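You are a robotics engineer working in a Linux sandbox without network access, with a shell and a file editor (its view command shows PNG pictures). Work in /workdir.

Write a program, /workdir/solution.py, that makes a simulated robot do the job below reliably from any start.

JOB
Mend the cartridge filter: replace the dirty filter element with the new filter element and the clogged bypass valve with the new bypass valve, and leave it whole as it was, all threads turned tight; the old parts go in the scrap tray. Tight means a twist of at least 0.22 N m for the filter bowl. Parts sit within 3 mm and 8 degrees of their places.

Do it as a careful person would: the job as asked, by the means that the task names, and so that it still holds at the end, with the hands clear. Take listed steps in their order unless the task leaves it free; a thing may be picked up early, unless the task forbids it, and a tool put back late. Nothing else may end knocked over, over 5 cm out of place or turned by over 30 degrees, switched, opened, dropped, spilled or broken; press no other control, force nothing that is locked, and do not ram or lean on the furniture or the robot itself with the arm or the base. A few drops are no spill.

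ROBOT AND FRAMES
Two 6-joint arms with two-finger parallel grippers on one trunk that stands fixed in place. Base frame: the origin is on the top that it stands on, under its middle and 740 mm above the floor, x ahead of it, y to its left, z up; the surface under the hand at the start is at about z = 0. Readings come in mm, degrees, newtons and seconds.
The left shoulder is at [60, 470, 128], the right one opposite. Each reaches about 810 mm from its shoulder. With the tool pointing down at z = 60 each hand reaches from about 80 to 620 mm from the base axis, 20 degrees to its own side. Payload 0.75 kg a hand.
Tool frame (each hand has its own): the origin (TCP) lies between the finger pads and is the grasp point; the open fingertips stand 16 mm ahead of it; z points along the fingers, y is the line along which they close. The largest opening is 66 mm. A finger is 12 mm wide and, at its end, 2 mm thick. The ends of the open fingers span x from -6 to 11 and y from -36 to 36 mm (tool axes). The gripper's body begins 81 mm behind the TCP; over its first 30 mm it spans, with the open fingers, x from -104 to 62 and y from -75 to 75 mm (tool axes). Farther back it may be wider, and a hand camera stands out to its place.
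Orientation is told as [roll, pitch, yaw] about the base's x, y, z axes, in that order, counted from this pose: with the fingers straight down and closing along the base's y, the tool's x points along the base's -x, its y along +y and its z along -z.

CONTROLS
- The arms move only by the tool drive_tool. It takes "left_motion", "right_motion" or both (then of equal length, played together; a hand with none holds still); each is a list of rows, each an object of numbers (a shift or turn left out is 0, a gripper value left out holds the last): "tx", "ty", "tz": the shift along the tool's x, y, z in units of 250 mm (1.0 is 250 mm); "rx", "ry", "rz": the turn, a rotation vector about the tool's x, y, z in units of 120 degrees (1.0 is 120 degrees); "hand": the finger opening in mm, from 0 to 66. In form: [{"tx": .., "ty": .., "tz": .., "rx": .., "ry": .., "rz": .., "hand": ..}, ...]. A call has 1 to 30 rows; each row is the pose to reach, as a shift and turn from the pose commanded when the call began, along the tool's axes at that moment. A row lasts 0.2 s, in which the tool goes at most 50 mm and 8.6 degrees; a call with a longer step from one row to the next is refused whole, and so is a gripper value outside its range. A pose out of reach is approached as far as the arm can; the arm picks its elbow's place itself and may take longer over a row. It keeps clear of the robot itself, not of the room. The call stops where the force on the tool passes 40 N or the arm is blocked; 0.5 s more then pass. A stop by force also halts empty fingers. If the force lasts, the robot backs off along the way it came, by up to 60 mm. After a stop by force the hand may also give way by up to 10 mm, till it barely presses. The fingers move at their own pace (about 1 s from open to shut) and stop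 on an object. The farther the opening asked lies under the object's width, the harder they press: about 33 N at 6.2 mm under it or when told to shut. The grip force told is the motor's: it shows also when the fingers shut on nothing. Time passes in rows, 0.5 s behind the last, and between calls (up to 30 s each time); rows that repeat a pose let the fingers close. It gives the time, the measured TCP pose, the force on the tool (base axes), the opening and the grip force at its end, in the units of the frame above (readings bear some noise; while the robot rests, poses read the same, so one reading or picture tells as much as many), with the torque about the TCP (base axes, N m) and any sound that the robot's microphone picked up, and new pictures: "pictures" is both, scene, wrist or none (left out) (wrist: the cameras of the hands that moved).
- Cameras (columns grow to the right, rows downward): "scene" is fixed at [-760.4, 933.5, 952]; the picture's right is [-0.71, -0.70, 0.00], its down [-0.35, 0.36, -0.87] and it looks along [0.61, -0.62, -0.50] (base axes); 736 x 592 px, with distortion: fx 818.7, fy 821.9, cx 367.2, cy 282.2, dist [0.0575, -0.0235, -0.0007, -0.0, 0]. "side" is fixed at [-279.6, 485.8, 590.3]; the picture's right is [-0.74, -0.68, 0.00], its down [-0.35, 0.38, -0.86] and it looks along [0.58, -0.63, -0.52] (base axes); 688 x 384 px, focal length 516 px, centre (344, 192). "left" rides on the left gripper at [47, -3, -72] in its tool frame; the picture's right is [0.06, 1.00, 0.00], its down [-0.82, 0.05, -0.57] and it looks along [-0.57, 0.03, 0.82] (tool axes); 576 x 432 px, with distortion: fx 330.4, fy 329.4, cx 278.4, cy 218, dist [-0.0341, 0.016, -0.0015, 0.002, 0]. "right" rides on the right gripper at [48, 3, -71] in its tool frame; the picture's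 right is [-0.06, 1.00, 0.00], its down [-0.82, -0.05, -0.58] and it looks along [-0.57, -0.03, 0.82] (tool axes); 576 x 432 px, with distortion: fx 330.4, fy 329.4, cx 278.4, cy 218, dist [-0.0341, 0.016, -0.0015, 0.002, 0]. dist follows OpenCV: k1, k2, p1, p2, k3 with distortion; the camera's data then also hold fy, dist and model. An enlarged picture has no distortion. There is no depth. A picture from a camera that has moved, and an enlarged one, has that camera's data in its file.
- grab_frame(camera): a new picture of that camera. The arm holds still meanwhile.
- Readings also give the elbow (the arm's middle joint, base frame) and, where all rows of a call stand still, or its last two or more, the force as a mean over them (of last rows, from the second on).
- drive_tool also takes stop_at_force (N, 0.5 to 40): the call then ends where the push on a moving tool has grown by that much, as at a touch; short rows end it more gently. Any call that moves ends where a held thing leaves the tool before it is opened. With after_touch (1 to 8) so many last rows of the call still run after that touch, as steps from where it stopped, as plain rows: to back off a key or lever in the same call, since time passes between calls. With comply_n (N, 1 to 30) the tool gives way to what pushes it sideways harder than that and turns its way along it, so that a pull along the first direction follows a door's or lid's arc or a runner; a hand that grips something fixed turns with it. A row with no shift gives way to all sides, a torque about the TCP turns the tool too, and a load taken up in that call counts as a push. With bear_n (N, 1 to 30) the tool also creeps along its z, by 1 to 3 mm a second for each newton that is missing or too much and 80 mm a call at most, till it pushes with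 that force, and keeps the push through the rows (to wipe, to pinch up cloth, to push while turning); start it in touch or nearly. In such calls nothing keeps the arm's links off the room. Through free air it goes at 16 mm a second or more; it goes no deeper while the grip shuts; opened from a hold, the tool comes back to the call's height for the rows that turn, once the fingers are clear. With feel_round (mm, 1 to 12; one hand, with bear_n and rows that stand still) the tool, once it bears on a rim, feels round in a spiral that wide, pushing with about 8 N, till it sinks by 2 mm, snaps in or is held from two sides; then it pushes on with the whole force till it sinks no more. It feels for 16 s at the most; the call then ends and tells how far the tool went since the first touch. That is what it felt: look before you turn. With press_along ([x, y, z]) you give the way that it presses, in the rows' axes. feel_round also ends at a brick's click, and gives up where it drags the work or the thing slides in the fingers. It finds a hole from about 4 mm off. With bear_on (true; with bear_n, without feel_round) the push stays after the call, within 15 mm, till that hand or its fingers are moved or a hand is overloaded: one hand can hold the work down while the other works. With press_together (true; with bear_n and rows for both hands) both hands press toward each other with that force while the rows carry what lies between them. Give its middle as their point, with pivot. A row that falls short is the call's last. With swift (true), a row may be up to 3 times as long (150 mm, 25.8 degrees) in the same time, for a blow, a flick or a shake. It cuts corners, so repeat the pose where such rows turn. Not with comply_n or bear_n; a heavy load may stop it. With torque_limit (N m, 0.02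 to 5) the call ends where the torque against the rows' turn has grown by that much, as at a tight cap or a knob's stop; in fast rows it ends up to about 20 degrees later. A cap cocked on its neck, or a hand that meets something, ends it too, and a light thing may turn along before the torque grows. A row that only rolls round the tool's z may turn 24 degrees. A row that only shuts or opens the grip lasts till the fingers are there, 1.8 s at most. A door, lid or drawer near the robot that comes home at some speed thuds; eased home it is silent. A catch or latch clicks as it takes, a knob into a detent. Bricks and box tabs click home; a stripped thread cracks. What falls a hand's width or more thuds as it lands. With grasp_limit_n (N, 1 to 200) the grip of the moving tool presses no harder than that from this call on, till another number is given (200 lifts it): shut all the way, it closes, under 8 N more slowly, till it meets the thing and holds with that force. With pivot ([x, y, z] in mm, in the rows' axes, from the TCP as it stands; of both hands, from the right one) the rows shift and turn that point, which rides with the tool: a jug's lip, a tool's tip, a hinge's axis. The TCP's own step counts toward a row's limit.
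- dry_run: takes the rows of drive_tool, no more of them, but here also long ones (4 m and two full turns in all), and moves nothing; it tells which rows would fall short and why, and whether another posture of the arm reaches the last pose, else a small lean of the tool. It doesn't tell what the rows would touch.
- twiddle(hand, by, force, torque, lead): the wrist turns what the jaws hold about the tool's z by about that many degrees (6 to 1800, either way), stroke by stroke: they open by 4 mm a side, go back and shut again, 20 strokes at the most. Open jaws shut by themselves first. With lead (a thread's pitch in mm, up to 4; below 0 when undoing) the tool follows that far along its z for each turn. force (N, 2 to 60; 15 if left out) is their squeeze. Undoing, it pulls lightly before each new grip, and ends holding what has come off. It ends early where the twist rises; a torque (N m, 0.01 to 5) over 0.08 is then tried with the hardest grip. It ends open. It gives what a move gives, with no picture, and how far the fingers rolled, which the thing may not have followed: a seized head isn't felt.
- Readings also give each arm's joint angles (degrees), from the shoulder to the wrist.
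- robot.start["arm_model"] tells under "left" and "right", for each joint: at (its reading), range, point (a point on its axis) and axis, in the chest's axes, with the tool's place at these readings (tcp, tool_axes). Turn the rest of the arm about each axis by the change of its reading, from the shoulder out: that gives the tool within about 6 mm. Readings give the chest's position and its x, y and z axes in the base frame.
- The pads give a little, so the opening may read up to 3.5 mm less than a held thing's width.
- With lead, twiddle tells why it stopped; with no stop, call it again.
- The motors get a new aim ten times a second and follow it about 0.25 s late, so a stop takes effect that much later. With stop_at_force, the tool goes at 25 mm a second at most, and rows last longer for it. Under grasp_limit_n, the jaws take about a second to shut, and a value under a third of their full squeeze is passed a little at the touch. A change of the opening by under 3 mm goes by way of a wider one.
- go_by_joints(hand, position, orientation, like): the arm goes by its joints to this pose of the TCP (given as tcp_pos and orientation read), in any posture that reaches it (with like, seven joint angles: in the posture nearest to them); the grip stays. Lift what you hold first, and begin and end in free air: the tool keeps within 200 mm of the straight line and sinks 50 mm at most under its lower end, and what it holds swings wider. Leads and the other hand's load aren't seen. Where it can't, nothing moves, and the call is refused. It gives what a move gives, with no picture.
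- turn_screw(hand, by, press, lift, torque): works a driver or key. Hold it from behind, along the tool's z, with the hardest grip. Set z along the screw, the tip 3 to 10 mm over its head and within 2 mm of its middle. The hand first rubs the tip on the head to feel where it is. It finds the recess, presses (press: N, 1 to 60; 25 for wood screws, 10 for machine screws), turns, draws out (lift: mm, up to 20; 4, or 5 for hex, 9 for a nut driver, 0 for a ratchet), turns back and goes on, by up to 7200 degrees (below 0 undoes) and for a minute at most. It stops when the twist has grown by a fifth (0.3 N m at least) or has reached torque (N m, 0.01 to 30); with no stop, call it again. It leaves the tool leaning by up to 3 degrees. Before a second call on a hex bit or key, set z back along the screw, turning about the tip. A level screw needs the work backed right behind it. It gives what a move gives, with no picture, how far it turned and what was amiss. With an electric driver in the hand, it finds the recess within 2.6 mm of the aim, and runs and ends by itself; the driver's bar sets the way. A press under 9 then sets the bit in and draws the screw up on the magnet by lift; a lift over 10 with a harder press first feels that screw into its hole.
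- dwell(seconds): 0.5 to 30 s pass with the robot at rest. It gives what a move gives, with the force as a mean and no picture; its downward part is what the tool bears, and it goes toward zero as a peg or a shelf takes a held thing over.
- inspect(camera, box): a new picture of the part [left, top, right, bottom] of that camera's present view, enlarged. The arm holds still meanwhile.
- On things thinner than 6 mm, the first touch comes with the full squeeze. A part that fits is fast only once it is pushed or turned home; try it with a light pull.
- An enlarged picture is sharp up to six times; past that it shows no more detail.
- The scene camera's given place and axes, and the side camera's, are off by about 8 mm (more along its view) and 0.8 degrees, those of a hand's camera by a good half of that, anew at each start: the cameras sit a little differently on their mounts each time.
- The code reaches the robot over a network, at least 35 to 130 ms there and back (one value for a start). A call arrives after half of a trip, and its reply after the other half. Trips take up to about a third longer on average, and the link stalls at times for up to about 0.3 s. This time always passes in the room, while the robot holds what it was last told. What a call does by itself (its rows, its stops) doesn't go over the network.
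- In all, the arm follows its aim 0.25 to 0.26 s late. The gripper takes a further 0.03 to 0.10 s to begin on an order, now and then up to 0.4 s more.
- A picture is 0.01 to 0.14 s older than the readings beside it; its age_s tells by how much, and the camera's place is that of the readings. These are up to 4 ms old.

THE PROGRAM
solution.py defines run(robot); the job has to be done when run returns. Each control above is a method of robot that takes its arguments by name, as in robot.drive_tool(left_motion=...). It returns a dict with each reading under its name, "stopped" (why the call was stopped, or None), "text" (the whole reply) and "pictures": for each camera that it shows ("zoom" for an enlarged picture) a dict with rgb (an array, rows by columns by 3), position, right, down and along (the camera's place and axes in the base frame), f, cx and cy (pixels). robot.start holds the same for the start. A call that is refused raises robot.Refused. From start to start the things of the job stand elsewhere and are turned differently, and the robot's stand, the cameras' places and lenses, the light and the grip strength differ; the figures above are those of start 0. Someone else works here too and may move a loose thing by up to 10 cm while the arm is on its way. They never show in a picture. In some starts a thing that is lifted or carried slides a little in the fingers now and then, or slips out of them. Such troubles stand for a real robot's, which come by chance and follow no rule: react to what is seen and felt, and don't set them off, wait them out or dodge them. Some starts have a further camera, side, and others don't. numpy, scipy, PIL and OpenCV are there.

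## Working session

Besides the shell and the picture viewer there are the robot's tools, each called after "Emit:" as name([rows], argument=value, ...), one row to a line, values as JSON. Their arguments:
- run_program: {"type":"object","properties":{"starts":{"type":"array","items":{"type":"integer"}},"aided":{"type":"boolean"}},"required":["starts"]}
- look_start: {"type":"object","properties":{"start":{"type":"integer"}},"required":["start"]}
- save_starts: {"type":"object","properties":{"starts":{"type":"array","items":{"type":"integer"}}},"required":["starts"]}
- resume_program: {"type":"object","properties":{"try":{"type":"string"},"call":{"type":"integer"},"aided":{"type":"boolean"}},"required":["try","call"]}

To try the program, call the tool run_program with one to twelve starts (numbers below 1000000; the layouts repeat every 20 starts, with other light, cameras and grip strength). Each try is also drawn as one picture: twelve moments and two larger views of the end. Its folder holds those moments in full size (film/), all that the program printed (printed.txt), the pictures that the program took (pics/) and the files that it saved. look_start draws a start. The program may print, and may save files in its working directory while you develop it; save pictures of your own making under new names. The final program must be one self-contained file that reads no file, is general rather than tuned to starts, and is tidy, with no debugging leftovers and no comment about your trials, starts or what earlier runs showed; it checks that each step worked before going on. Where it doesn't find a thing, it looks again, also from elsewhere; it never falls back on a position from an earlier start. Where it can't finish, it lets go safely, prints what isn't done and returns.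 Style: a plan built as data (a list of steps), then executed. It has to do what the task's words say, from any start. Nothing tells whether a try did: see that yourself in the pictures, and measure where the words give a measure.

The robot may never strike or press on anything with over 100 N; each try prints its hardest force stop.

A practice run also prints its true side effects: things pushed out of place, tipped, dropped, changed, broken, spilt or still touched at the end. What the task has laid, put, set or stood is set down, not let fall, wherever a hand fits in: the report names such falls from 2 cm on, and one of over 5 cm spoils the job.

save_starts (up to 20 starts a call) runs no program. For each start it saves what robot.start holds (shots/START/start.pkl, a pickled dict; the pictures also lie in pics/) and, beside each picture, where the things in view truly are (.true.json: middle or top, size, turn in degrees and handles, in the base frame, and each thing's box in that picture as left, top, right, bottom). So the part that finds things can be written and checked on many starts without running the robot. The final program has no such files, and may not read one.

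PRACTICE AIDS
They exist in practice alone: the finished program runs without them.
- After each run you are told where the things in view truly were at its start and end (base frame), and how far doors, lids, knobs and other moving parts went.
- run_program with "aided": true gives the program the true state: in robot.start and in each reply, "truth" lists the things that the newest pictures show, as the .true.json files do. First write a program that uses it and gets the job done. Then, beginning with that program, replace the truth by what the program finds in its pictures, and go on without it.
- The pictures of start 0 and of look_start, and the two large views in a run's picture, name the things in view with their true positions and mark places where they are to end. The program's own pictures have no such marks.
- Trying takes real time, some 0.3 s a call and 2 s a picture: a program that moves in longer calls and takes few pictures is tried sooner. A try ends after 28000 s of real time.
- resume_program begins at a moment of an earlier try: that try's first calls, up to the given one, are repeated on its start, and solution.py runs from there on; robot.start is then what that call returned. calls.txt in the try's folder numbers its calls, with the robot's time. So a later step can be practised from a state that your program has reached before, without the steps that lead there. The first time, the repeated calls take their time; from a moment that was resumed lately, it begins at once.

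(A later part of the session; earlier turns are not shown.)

Emit:
run_program(starts=[7002,7004,7005,7011,7015,7016,7000,7001,7003,7007])

```text
start 7002: the program ran to its end; ended at 950 s after 421 calls; force stops 0; side effects: none; picture: runs/032_start7002/film.png
truly, at the start (base frame, mm): new filter element middle [404.0, -71.0, 31.0], turned 166.0 degrees; new bypass valve middle [162.0, -249.0, 15.0], turned -158.0 degrees; filter bowl middle [315.0, -62.0, 78.0], turned -90.0 degrees; scrap tray top [325.0, 82.0, 4.0], turned -90.0 degrees; tall wing nut middle [254.0, 215.0, 62.0], turned -90.0 degrees; scrap tray middle [325.0, 82.0, 15.0], turned -90.0 degrees; pushrod middle [326.0, 210.0, 39.0], turned -90.0 degrees; pushrod middle [326.0, 250.0, 39.0], turned -90.0 degrees; long-shafted drive gear middle [322.0, -371.0, 39.0], turned -90.0 degrees; oil filler cap middle [254.0, 271.0, 30.0], turned -90.0 degrees; bronze bush middle [258.0, -371.0, 15.0], turned -90.0 degrees; pushrod middle [326.0, 290.0, 39.0], turned -90.0 degrees; tall wing nut middle [254.0, 325.0, 62.0], turned -90.0 degrees; pushrod middle [326.0, 330.0, 39.0], turned -90.0 degrees; black idler gear middle [322.0, -443.0, 31.0], turned -90.0 degrees; bronze bush middle [258.0, -443.0, 15.0], turned -90.0 degrees
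truly, at the end (base frame, mm): new filter element middle [315.0, -62.0, 57.0], turned -133.0 degrees; new bypass valve middle [316.0, -62.0, 92.0], turned -173.0 degrees; filter bowl middle [315.0, -62.0, 78.0], turned 67.0 degrees; dirty filter element middle [288.0, 82.0, 35.0], turned -106.0 degrees; clogged bypass valve middle [374.0, 95.0, 19.0], turned -79.0 degrees; scrap tray top [325.0, 82.0, 4.0], turned -90.0 degrees; tall wing nut middle [254.0, 325.0, 62.0], turned -90.0 degrees; black idler gear middle [322.0, -443.0, 31.0], turned -90.0 degrees; bronze bush middle [258.0, -443.0, 15.0], turned -90.0 degrees; long-shafted drive gear middle [322.0, -371.0, 39.0], turned -90.0 degrees; pushrod middle [326.0, 330.0, 39.0], turned -90.0 degrees; bronze bush middle [258.0, -371.0, 15.0], turned -90.0 degrees; pushrod middle [326.0, 290.0, 39.0], turned -90.0 degrees; oil filler cap middle [254.0, 271.0, 30.0], turned -90.0 degrees; tall wing nut middle [254.0, 215.0, 62.0], turned -90.0 degrees; pushrod middle [326.0, 250.0, 39.0], turned -90.0 degrees

start 7004: the program ran to its end; ended at 1032 s after 483 calls; force stops 0; side effects: none; picture: runs/032_start7004/film.png
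truly, at the start (base frame, mm): new filter element middle [390.0, -40.0, 26.0], turned 110.0 degrees; new bypass valve middle [356.0, -138.0, 15.0], turned -166.0 degrees; filter bowl middle [265.0, 38.0, 78.0], turned -90.0 degrees; scrap tray top [275.0, 182.0, 4.0], turned -90.0 degrees; scrap tray middle [275.0, 182.0, 15.0], turned -90.0 degrees; tall wing nut middle [204.0, 315.0, 62.0], turned -90.0 degrees; pushrod middle [276.0, 310.0, 39.0], turned -90.0 degrees; pushrod middle [276.0, 350.0, 39.0], turned -90.0 degrees; long-shafted drive gear middle [272.0, -271.0, 39.0], turned -90.0 degrees; bronze bush middle [208.0, -271.0, 15.0], turned -90.0 degrees; cartridge filter leaflet middle [537.0, 4.0, 133.0], turned -99.0 degrees; pushrod middle [276.0, 390.0, 39.0], turned -90.0 degrees; oil filler cap middle [204.0, 371.0, 30.0], turned -90.0 degrees; tall wing nut middle [204.0, 425.0, 62.0], turned -90.0 degrees; pushrod middle [276.0, 430.0, 39.0], turned -90.0 degrees; black idler gear middle [272.0, -343.0, 31.0], turned -90.0 degrees
truly, at the end (base frame, mm): new filter element middle [265.0, 37.0, 57.0], turned 167.0 degrees; new bypass valve middle [265.0, 38.0, 92.0], turned 64.0 degrees; filter bowl middle [265.0, 38.0, 78.0], turned -45.0 degrees; dirty filter element middle [241.0, 179.0, 35.0], turned -76.0 degrees; clogged bypass valve middle [327.0, 191.0, 19.0], turned -111.0 degrees; scrap tray top [275.0, 182.0, 4.0], turned -90.0 degrees; tall wing nut middle [204.0, 425.0, 62.0], turned -90.0 degrees; pushrod middle [276.0, 430.0, 39.0], turned -90.0 degrees; pushrod middle [276.0, 390.0, 39.0], turned -90.0 degrees; tall wing nut middle [204.0, 315.0, 62.0], turned -90.0 degrees; pushrod middle [276.0, 350.0, 39.0], turned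 -90.0 degrees; oil filler cap middle [204.0, 371.0, 30.0], turned -90.0 degrees; black idler gear middle [272.0, -343.0, 31.0], turned -90.0 degrees; pushrod middle [276.0, 310.0, 39.0], turned -90.0 degrees; bronze bush middle [208.0, -343.0, 15.0], turned -90.0 degrees; clear rocker cover middle [400.0, 417.0, 43.0], turned -90.0 degrees

start 7005: the program ran to its end; ended at 1009 s after 447 calls; force stops 0; side effects: none; picture: runs/032_start7005/film.png
truly, at the start (base frame, mm): new filter element middle [388.0, -285.0, 26.0], turned 22.0 degrees; new bypass valve middle [208.0, -75.0, 15.0], turned -32.0 degrees; filter bowl middle [315.0, -62.0, 78.0], turned -90.0 degrees; scrap tray top [325.0, 83.0, 4.0], turned -90.0 degrees; tall wing nut middle [254.0, 216.0, 62.0], turned -90.0 degrees; scrap tray middle [325.0, 83.0, 15.0], turned -90.0 degrees; pushrod middle [326.0, 211.0, 39.0], turned -90.0 degrees; pushrod middle [326.0, 251.0, 39.0], turned -90.0 degrees; long-shafted drive gear middle [322.0, -371.0, 39.0], turned -90.0 degrees; oil filler cap middle [254.0, 271.0, 30.0], turned -90.0 degrees; bronze bush middle [258.0, -371.0, 15.0], turned -90.0 degrees; pushrod middle [326.0, 291.0, 39.0], turned -90.0 degrees; tall wing nut middle [254.0, 326.0, 62.0], turned -90.0 degrees; pushrod middle [326.0, 331.0, 39.0], turned -90.0 degrees; black idler gear middle [322.0, -443.0, 31.0], turned -90.0 degrees; bronze bush middle [258.0, -443.0, 15.0], turned -90.0 degrees
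truly, at the end (base frame, mm): new filter element middle [315.0, -62.0, 57.0], turned 162.0 degrees; new bypass valve middle [316.0, -62.0, 92.0], turned 4.0 degrees; filter bowl middle [315.0, -62.0, 78.0], turned 58.0 degrees; dirty filter element middle [290.0, 81.0, 35.0], turned -81.0 degrees; clogged bypass valve middle [375.0, 93.0, 19.0], turned -67.0 degrees; scrap tray top [325.0, 83.0, 4.0], turned -90.0 degrees; tall wing nut middle [254.0, 326.0, 62.0], turned -90.0 degrees; black idler gear middle [322.0, -443.0, 31.0], turned -90.0 degrees; bronze bush middle [258.0, -443.0, 15.0], turned -90.0 degrees; long-shafted drive gear middle [322.0, -371.0, 39.0], turned -90.0 degrees; pushrod middle [326.0, 331.0, 39.0], turned -90.0 degrees; bronze bush middle [258.0, -371.0, 15.0], turned -90.0 degrees; pushrod middle [326.0, 291.0, 39.0], turned -90.0 degrees; blue breather middle [403.0, 495.0, 16.0], turned -90.0 degrees; oil filler cap middle [254.0, 271.0, 30.0], turned -90.0 degrees; tall wing nut middle [254.0, 216.0, 62.0], turned -102.0 degrees

start 7011: the program ran to its end; ended at 1167 s after 528 calls; force stops 0; side effects: none; picture: runs/032_start7011/film.png
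truly, at the start (base frame, mm): new filter element middle [402.0, -122.0, 34.0], turned -98.0 degrees; new bypass valve middle [306.0, -125.0, 15.0], turned 138.0 degrees; filter bowl middle [315.0, -62.0, 78.0], turned -90.0 degrees; scrap tray top [325.0, 83.0, 4.0], turned -90.0 degrees; tall wing nut middle [254.0, 216.0, 62.0], turned -90.0 degrees; scrap tray middle [325.0, 83.0, 15.0], turned -90.0 degrees; pushrod middle [326.0, 211.0, 39.0], turned -90.0 degrees; pushrod middle [326.0, 251.0, 39.0], turned -90.0 degrees; long-shafted drive gear middle [322.0, -371.0, 39.0], turned -90.0 degrees; bronze bush middle [258.0, -371.0, 15.0], turned -90.0 degrees; oil filler cap middle [254.0, 271.0, 30.0], turned -90.0 degrees; pushrod middle [326.0, 291.0, 39.0], turned -90.0 degrees; tall wing nut middle [254.0, 326.0, 62.0], turned -90.0 degrees; black idler gear middle [322.0, -443.0, 31.0], turned -90.0 degrees; pushrod middle [326.0, 331.0, 39.0], turned -90.0 degrees; bronze bush middle [258.0, -443.0, 15.0], turned -90.0 degrees
truly, at the end (base frame, mm): new filter element middle [315.0, -62.0, 57.0], turned -45.0 degrees; new bypass valve middle [316.0, -62.0, 92.0], turned -166.0 degrees; filter bowl middle [315.0, -62.0, 78.0], turned 50.0 degrees; dirty filter element middle [364.0, 79.0, 35.0], turned -77.0 degrees; clogged bypass valve middle [278.0, 90.0, 19.0], turned -78.0 degrees; scrap tray top [325.0, 83.0, 4.0], turned -90.0 degrees; tall wing nut middle [254.0, 326.0, 62.0], turned -90.0 degrees; black idler gear middle [322.0, -443.0, 31.0], turned -90.0 degrees; bronze bush middle [258.0, -443.0, 15.0], turned -90.0 degrees; pushrod middle [326.0, 331.0, 39.0], turned -90.0 degrees; long-shafted drive gear middle [322.0, -371.0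, 39.0], turned -90.0 degrees; bronze bush middle [258.0, -371.0, 15.0], turned -90.0 degrees; pushrod middle [326.0, 291.0, 39.0], turned -90.0 degrees; blue breather middle [403.0, 495.0, 16.0], turned -90.0 degrees; oil filler cap middle [254.0, 271.0, 30.0], turned -90.0 degrees; tall wing nut middle [254.0, 216.0, 62.0], turned -90.0 degrees

start 7015: the program ran to its end; ended at 1020 s after 479 calls; force stops 0; side effects: none; picture: runs/032_start7015/film.png
truly, at the start (base frame, mm): new filter element middle [347.0, -197.0, 26.0], turned -179.0 degrees; new bypass valve middle [435.0, -12.0, 15.0], turned -121.0 degrees; filter bowl middle [315.0, 38.0, 78.0], turned -90.0 degrees; scrap tray top [325.0, 182.0, 4.0], turned -90.0 degrees; scrap tray middle [325.0, 182.0, 15.0], turned -90.0 degrees; tall wing nut middle [254.0, 315.0, 62.0], turned -90.0 degrees; pushrod middle [326.0, 310.0, 39.0], turned -90.0 degrees; long-shafted drive gear middle [322.0, -271.0, 39.0], turned -90.0 degrees; pushrod middle [326.0, 350.0, 39.0], turned -90.0 degrees; bronze bush middle [258.0, -271.0, 15.0], turned -90.0 degrees; oil filler cap middle [254.0, 371.0, 30.0], turned -90.0 degrees; pushrod middle [326.0, 390.0, 39.0], turned -90.0 degrees; cartridge filter leaflet middle [593.0, -4.0, 133.0], turned -88.0 degrees; tall wing nut middle [254.0, 425.0, 62.0], turned -90.0 degrees; black idler gear middle [322.0, -343.0, 31.0], turned -90.0 degrees; bronze bush middle [258.0, -343.0, 15.0], turned -90.0 degrees
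truly, at the end (base frame, mm): new bypass valve middle [316.0, 38.0, 92.0], turned -67.0 degrees; filter bowl middle [315.0, 38.0, 78.0], turned 49.0 degrees; dirty filter element middle [288.0, 182.0, 35.0], turned -81.0 degrees; clogged bypass valve middle [373.0, 192.0, 19.0], turned -106.0 degrees; scrap tray top [325.0, 182.0, 4.0], turned -90.0 degrees; tall wing nut middle [254.0, 425.0, 62.0], turned -90.0 degrees; tall wing nut middle [254.0, 315.0, 62.0], turned -90.0 degrees; pushrod middle [326.0, 390.0, 39.0], turned -90.0 degrees; oil filler cap middle [254.0, 371.0, 30.0], turned -90.0 degrees; pushrod middle [326.0, 350.0, 39.0], turned -90.0 degrees; black idler gear middle [322.0, -343.0, 31.0], turned -90.0 degrees; bronze bush middle [258.0, -343.0, 15.0], turned -90.0 degrees; pushrod middle [326.0, 310.0, 39.0], turned -90.0 degrees; clear rocker cover middle [450.0, 417.0, 43.0], turned -90.0 degrees; long-shafted drive gear middle [322.0, -271.0, 39.0], turned -90.0 degrees; bronze bush middle [258.0, -271.0, 15.0], turned -90.0 degrees

start 7016: the program ran to its end; ended at 5071 s after 972 calls; force stops 0; side effects: none; picture: runs/032_start7016/film.png
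truly, at the start (base frame, mm): new filter element middle [383.0, -235.0, 31.0], turned 36.0 degrees; new bypass valve middle [408.0, -85.0, 15.0], turned 60.0 degrees; filter bowl middle [315.0, -12.0, 78.0], turned -90.0 degrees; scrap tray top [325.0, 132.0, 4.0], turned -90.0 degrees; tall wing nut middle [254.0, 265.0, 62.0], turned -90.0 degrees; scrap tray middle [325.0, 132.0, 15.0], turned -90.0 degrees; pushrod middle [326.0, 260.0, 39.0], turned -90.0 degrees; long-shafted drive gear middle [322.0, -321.0, 39.0], turned -90.0 degrees; bronze bush middle [258.0, -321.0, 15.0], turned -90.0 degrees; pushrod middle [326.0, 300.0, 39.0], turned -90.0 degrees; cartridge filter leaflet middle [567.0, 21.0, 133.0], turned -90.0 degrees; black idler gear middle [322.0, -393.0, 31.0], turned -90.0 degrees; pushrod middle [326.0, 340.0, 39.0], turned -90.0 degrees; oil filler cap middle [254.0, 321.0, 30.0], turned -90.0 degrees; bronze bush middle [258.0, -393.0, 15.0], turned -90.0 degrees; tall wing nut middle [254.0, 375.0, 62.0], turned -90.0 degrees
truly, at the end (base frame, mm): new filter element middle [315.0, -12.0, 57.0], turned 69.0 degrees; new bypass valve middle [315.0, -12.0, 92.0], turned -63.0 degrees; filter bowl middle [315.0, -13.0, 78.0], turned 77.0 degrees; dirty filter element middle [364.0, 128.0, 35.0], turned -19.0 degrees; clogged bypass valve middle [276.0, 144.0, 19.0], turned -24.0 degrees; scrap tray top [325.0, 132.0, 4.0], turned -90.0 degrees; tall wing nut middle [254.0, 375.0, 62.0], turned -90.0 degrees; pushrod middle [326.0, 380.0, 39.0], turned -90.0 degrees; black idler gear middle [322.0, -393.0, 31.0], turned -90.0 degrees; bronze bush middle [258.0, -393.0, 15.0], turned -90.0 degrees; tall wing nut middle [254.0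, 265.0, 62.0], turned -90.0 degrees; pushrod middle [326.0, 340.0, 39.0], turned -90.0 degrees; oil filler cap middle [254.0, 321.0, 30.0], turned -90.0 degrees; long-shafted drive gear middle [322.0, -321.0, 39.0], turned -90.0 degrees; pushrod middle [326.0, 300.0, 39.0], turned -90.0 degrees; bronze bush middle [258.0, -321.0, 15.0], turned -90.0 degrees

start 7000: the program ran to its end; ended at 907 s after 407 calls; force stops 0; side effects: none; picture: runs/032_start7000/film.png
truly, at the start (base frame, mm): new filter element middle [409.0, 33.0, 31.0], turned 11.0 degrees; new bypass valve middle [205.0, -206.0, 15.0], turned 15.0 degrees; filter bowl middle [315.0, 38.0, 78.0], turned -90.0 degrees; scrap tray top [325.0, 182.0, 4.0], turned -90.0 degrees; tall wing nut middle [254.0, 315.0, 62.0], turned -90.0 degrees; scrap tray middle [325.0, 182.0, 15.0], turned -90.0 degrees; long-shafted drive gear middle [322.0, -271.0, 39.0], turned -90.0 degrees; bronze bush middle [258.0, -271.0, 15.0], turned -90.0 degrees; pushrod middle [326.0, 310.0, 39.0], turned -90.0 degrees; pushrod middle [326.0, 350.0, 39.0], turned -90.0 degrees; oil filler cap middle [254.0, 371.0, 30.0], turned -90.0 degrees; black idler gear middle [322.0, -343.0, 31.0], turned -90.0 degrees; bronze bush middle [258.0, -343.0, 15.0], turned -90.0 degrees; cartridge filter leaflet middle [609.0, 7.0, 133.0], turned -87.0 degrees; pushrod middle [326.0, 390.0, 39.0], turned -90.0 degrees; gear housing middle [440.0, -302.0, 9.0], turned -90.0 degrees
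truly, at the end (base frame, mm): new filter element middle [315.0, 38.0, 57.0], turned -45.0 degrees; new bypass valve middle [315.0, 38.0, 92.0], turned 95.0 degrees; filter bowl middle [315.0, 38.0, 78.0], turned 45.0 degrees; dirty filter element middle [365.0, 183.0, 35.0], turned -106.0 degrees; clogged bypass valve middle [279.0, 193.0, 19.0], turned -104.0 degrees; scrap tray top [325.0, 182.0, 4.0], turned -90.0 degrees; tall wing nut middle [254.0, 425.0, 62.0], turned -90.0 degrees; tall wing nut middle [254.0, 315.0, 62.0], turned -90.0 degrees; oil filler cap middle [254.0, 371.0, 30.0], turned -90.0 degrees; black idler gear middle [322.0, -343.0, 31.0], turned -90.0 degrees; bronze bush middle [258.0, -343.0, 15.0], turned -90.0 degrees; pushrod middle [326.0, 310.0, 39.0], turned -90.0 degrees; long-shafted drive gear middle [322.0, -271.0, 39.0], turned -90.0 degrees; bronze bush middle [258.0, -271.0, 15.0], turned -90.0 degrees; clear rocker cover middle [450.0, 417.0, 43.0], turned -90.0 degrees; pump cover middle [440.0, -448.0, 6.0], turned -90.0 degrees

start 7001: the program ran to its end; ended at 843 s after 401 calls; force stops 0; side effects: none; picture: runs/032_start7001/film.png
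truly, at the start (base frame, mm): new filter element middle [373.0, 94.0, 31.0], turned -133.0 degrees; new bypass valve middle [162.0, 92.0, 15.0], turned 138.0 degrees; filter bowl middle [265.0, 138.0, 78.0], turned -90.0 degrees; scrap tray top [275.0, 282.0, 4.0], turned -90.0 degrees; tall wing nut middle [204.0, 415.0, 62.0], turned -90.0 degrees; pushrod middle [276.0, 410.0, 39.0], turned -90.0 degrees; pushrod middle [276.0, 450.0, 39.0], turned -90.0 degrees; pushrod middle [276.0, 490.0, 39.0], turned -90.0 degrees; tall wing nut middle [204.0, 525.0, 62.0], turned -90.0 degrees; oil filler cap middle [204.0, 471.0, 30.0], turned -90.0 degrees; pushrod middle [276.0, 530.0, 39.0], turned -90.0 degrees; scrap tray middle [275.0, 282.0, 15.0], turned -90.0 degrees; clear rocker cover middle [400.0, 517.0, 43.0], turned -90.0 degrees; cover screw middle [270.0, -560.0, 24.0], turned -90.0 degrees; knurled relief cap middle [390.0, -457.0, 19.0], turned -90.0 degrees; cover screw middle [270.0, -598.0, 24.0], turned -90.0 degrees
truly, at the end (base frame, mm): new filter element middle [265.0, 137.0, 57.0], turned -157.0 degrees; new bypass valve middle [265.0, 137.0, 92.0], turned 90.0 degrees; filter bowl middle [265.0, 138.0, 78.0], turned 80.0 degrees; dirty filter element middle [237.0, 281.0, 35.0], turned -21.0 degrees; clogged bypass valve middle [326.0, 293.0, 19.0], turned -88.0 degrees; scrap tray top [275.0, 282.0, 4.0], turned -90.0 degrees; tall wing nut middle [204.0, 415.0, 62.0], turned -90.0 degrees; tall wing nut middle [204.0, 525.0, 62.0], turned -90.0 degrees; pushrod middle [276.0, 450.0, 39.0], turned -90.0 degrees; pushrod middle [276.0, 410.0, 39.0], turned -90.0 degrees; pushrod middle [276.0, 490.0, 39.0], turned -90.0 degrees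; pushrod middle [276.0, 530.0, 39.0], turned -90.0 degrees; oil filler cap middle [204.0, 471.0, 30.0], turned -90.0 degrees; cover screw middle [270.0, -560.0, 24.0], turned -90.0 degrees; dowel pin middle [210.0, -560.0, 25.0], turned -90.0 degrees; clear rocker cover middle [400.0, 517.0, 43.0], turned -90.0 degrees

start 7003: the program ran to its end; ended at 939 s after 442 calls; force stops 0; side effects: none; picture: runs/032_start7003/film.png
truly, at the start (base frame, mm): new filter element middle [235.0, -144.0, 31.0], turned -97.0 degrees; new bypass valve middle [343.0, -141.0, 15.0], turned 53.0 degrees; filter bowl middle [315.0, 88.0, 78.0], turned -90.0 degrees; scrap tray top [325.0, 232.0, 4.0], turned -90.0 degrees; long-shafted drive gear middle [322.0, -221.0, 39.0], turned -90.0 degrees; tall wing nut middle [254.0, 365.0, 62.0], turned -90.0 degrees; scrap tray middle [325.0, 232.0, 15.0], turned -90.0 degrees; bronze bush middle [258.0, -221.0, 15.0], turned -90.0 degrees; pushrod middle [326.0, 360.0, 39.0], turned -90.0 degrees; black idler gear middle [322.0, -293.0, 31.0], turned -90.0 degrees; bronze bush middle [258.0, -293.0, 15.0], turned -90.0 degrees; gear housing middle [440.0, -252.0, 9.0], turned -90.0 degrees; pushrod middle [326.0, 400.0, 39.0], turned -90.0 degrees; oil filler cap middle [254.0, 421.0, 30.0], turned -90.0 degrees; pushrod middle [326.0, 440.0, 39.0], turned -90.0 degrees; tall wing nut middle [254.0, 475.0, 62.0], turned -90.0 degrees
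truly, at the end (base frame, mm): new filter element middle [315.0, 88.0, 57.0], turned -4.0 degrees; new bypass valve middle [315.0, 88.0, 92.0], turned -149.0 degrees; filter bowl middle [315.0, 87.0, 78.0], turned 63.0 degrees; dirty filter element middle [287.0, 229.0, 35.0], turned -75.0 degrees; clogged bypass valve middle [372.0, 244.0, 19.0], turned -45.0 degrees; scrap tray top [325.0, 232.0, 4.0], turned -90.0 degrees; tall wing nut middle [254.0, 475.0, 62.0], turned -90.0 degrees; tall wing nut middle [254.0, 365.0, 62.0], turned -90.0 degrees; oil filler cap middle [254.0, 421.0, 30.0], turned -90.0 degrees; pushrod middle [326.0, 440.0, 39.0], turned -90.0 degrees; pushrod middle [326.0, 400.0, 39.0], turned -90.0 degrees; pushrod middle [326.0, 360.0, 39.0], turned -90.0 degrees; black idler gear middle [322.0, -293.0, 31.0], turned -90.0 degrees; bronze bush middle [258.0, -293.0, 15.0], turned -90.0 degrees; dowel pin middle [260.0, -610.0, 25.0], turned -90.0 degrees; cover screw middle [320.0, -610.0, 24.0], turned -90.0 degrees

start 7007: the program ran to its end; ended at 864 s after 403 calls; force stops 0; side effects: none; picture: runs/032_start7007/film.png
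truly, at the start (base frame, mm): new filter element middle [253.0, -192.0, 31.0], turned -157.0 degrees; new bypass valve middle [209.0, 13.0, 15.0], turned -53.0 degrees; filter bowl middle [315.0, 38.0, 78.0], turned -90.0 degrees; scrap tray top [325.0, 183.0, 4.0], turned -90.0 degrees; tall wing nut middle [254.0, 316.0, 62.0], turned -90.0 degrees; scrap tray middle [325.0, 183.0, 15.0], turned -90.0 degrees; pushrod middle [326.0, 311.0, 39.0], turned -90.0 degrees; pushrod middle [326.0, 351.0, 39.0], turned -90.0 degrees; long-shafted drive gear middle [322.0, -271.0, 39.0], turned -90.0 degrees; bronze bush middle [258.0, -271.0, 15.0], turned -90.0 degrees; oil filler cap middle [254.0, 371.0, 30.0], turned -90.0 degrees; pushrod middle [326.0, 391.0, 39.0], turned -90.0 degrees; cartridge filter leaflet middle [585.0, 63.0, 133.0], turned -87.0 degrees; tall wing nut middle [254.0, 426.0, 62.0], turned -90.0 degrees; pushrod middle [326.0, 431.0, 39.0], turned -90.0 degrees; black idler gear middle [322.0, -343.0, 31.0], turned -90.0 degrees
truly, at the end (base frame, mm): new filter element middle [315.0, 38.0, 57.0], turned -45.0 degrees; new bypass valve middle [315.0, 38.0, 92.0], turned -98.0 degrees; filter bowl middle [315.0, 38.0, 78.0], turned 38.0 degrees; dirty filter element middle [290.0, 184.0, 35.0], turned -75.0 degrees; clogged bypass valve middle [373.0, 192.0, 19.0], turned -36.0 degrees; scrap tray top [325.0, 183.0, 4.0], turned -90.0 degrees; tall wing nut middle [254.0, 426.0, 62.0], turned -90.0 degrees; tall wing nut middle [254.0, 316.0, 62.0], turned -90.0 degrees; pushrod middle [326.0, 431.0, 39.0], turned -90.0 degrees; pushrod middle [326.0, 391.0, 39.0], turned -90.0 degrees; oil filler cap middle [254.0, 371.0, 30.0],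 turned -90.0 degrees; pushrod middle [326.0, 351.0, 39.0], turned -90.0 degrees; bronze bush middle [258.0, -343.0, 15.0], turned -90.0 degrees; black idler gear middle [322.0, -343.0, 31.0], turned -90.0 degrees; pushrod middle [326.0, 311.0, 39.0], turned -90.0 degrees; clear rocker cover middle [450.0, 418.0, 43.0], turned -90.0 degrees
```

```bash
cd /workdir; ls; ls runs | tail -15; wc -l solution.py src/*.py; cmp solution.py good_v5.py && echo same
```

```text
ed.py
exp
good_v1.py
good_v2.py
good_v3.py
good_v4.py
good_v5.py
lg.sh
ls_truth.py
mk.sh
mont.py
pics
runs
shots
sm.py
solution.py
src
st
start0
t1.sh
v
031_start5025
031_start5026
031_start5028
031_start5031
031_start5034
032_start7000
032_start7001
032_start7002
032_start7003
032_start7004
032_start7005
032_start7007
032_start7011
032_start7015
032_start7016
  1733 solution.py
   190 src/10_geometry.py
   131 src/20_shapes.py
   221 src/30_vision.py
   111 src/35_things.py
   298 src/40_arm.py
    86 src/50_bench.py
   266 src/60_cell.py
   379 src/70_work.py
    51 src/80_job.py
  3466 total
same
```

```bash
cd /workdir; for d in runs/032_*; do echo $d $(wc -l < $d/calls.txt) $(grep -c "left the tool" $d/calls.txt); done; ls runs/032_start7016; head -20 runs/032_start7016/calls.txt
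```

```text
runs/032_start7000 407 0
runs/032_start7001 401 0
runs/032_start7002 421 0
runs/032_start7003 442 0
runs/032_start7004 483 0
runs/032_start7005 447 0
runs/032_start7007 403 0
runs/032_start7011 528 0
runs/032_start7015 479 0
runs/032_start7016 972 0
calls.txt
film
film.png
pics
printed.txt
solution.py
1 0.3 s grab_frame
2 5.3 s drive_tool
3 5.3 s grab_frame
4 9.5 s drive_tool
5 14.5 s drive_tool
6 14.6 s grab_frame
7 16.9 s grab_frame
8 20.8 s drive_tool
9 20.9 s grab_frame
10 28.3 s drive_tool
11 29.1 s drive_tool
12 29.1 s grab_frame
13 33.5 s drive_tool
14 33.5 s grab_frame
15 40.4 s drive_tool
16 41.4 s drive_tool
17 41.5 s grab_frame
18 45.8 s drive_tool
19 45.8 s grab_frame
20 51.0 s drive_tool
```

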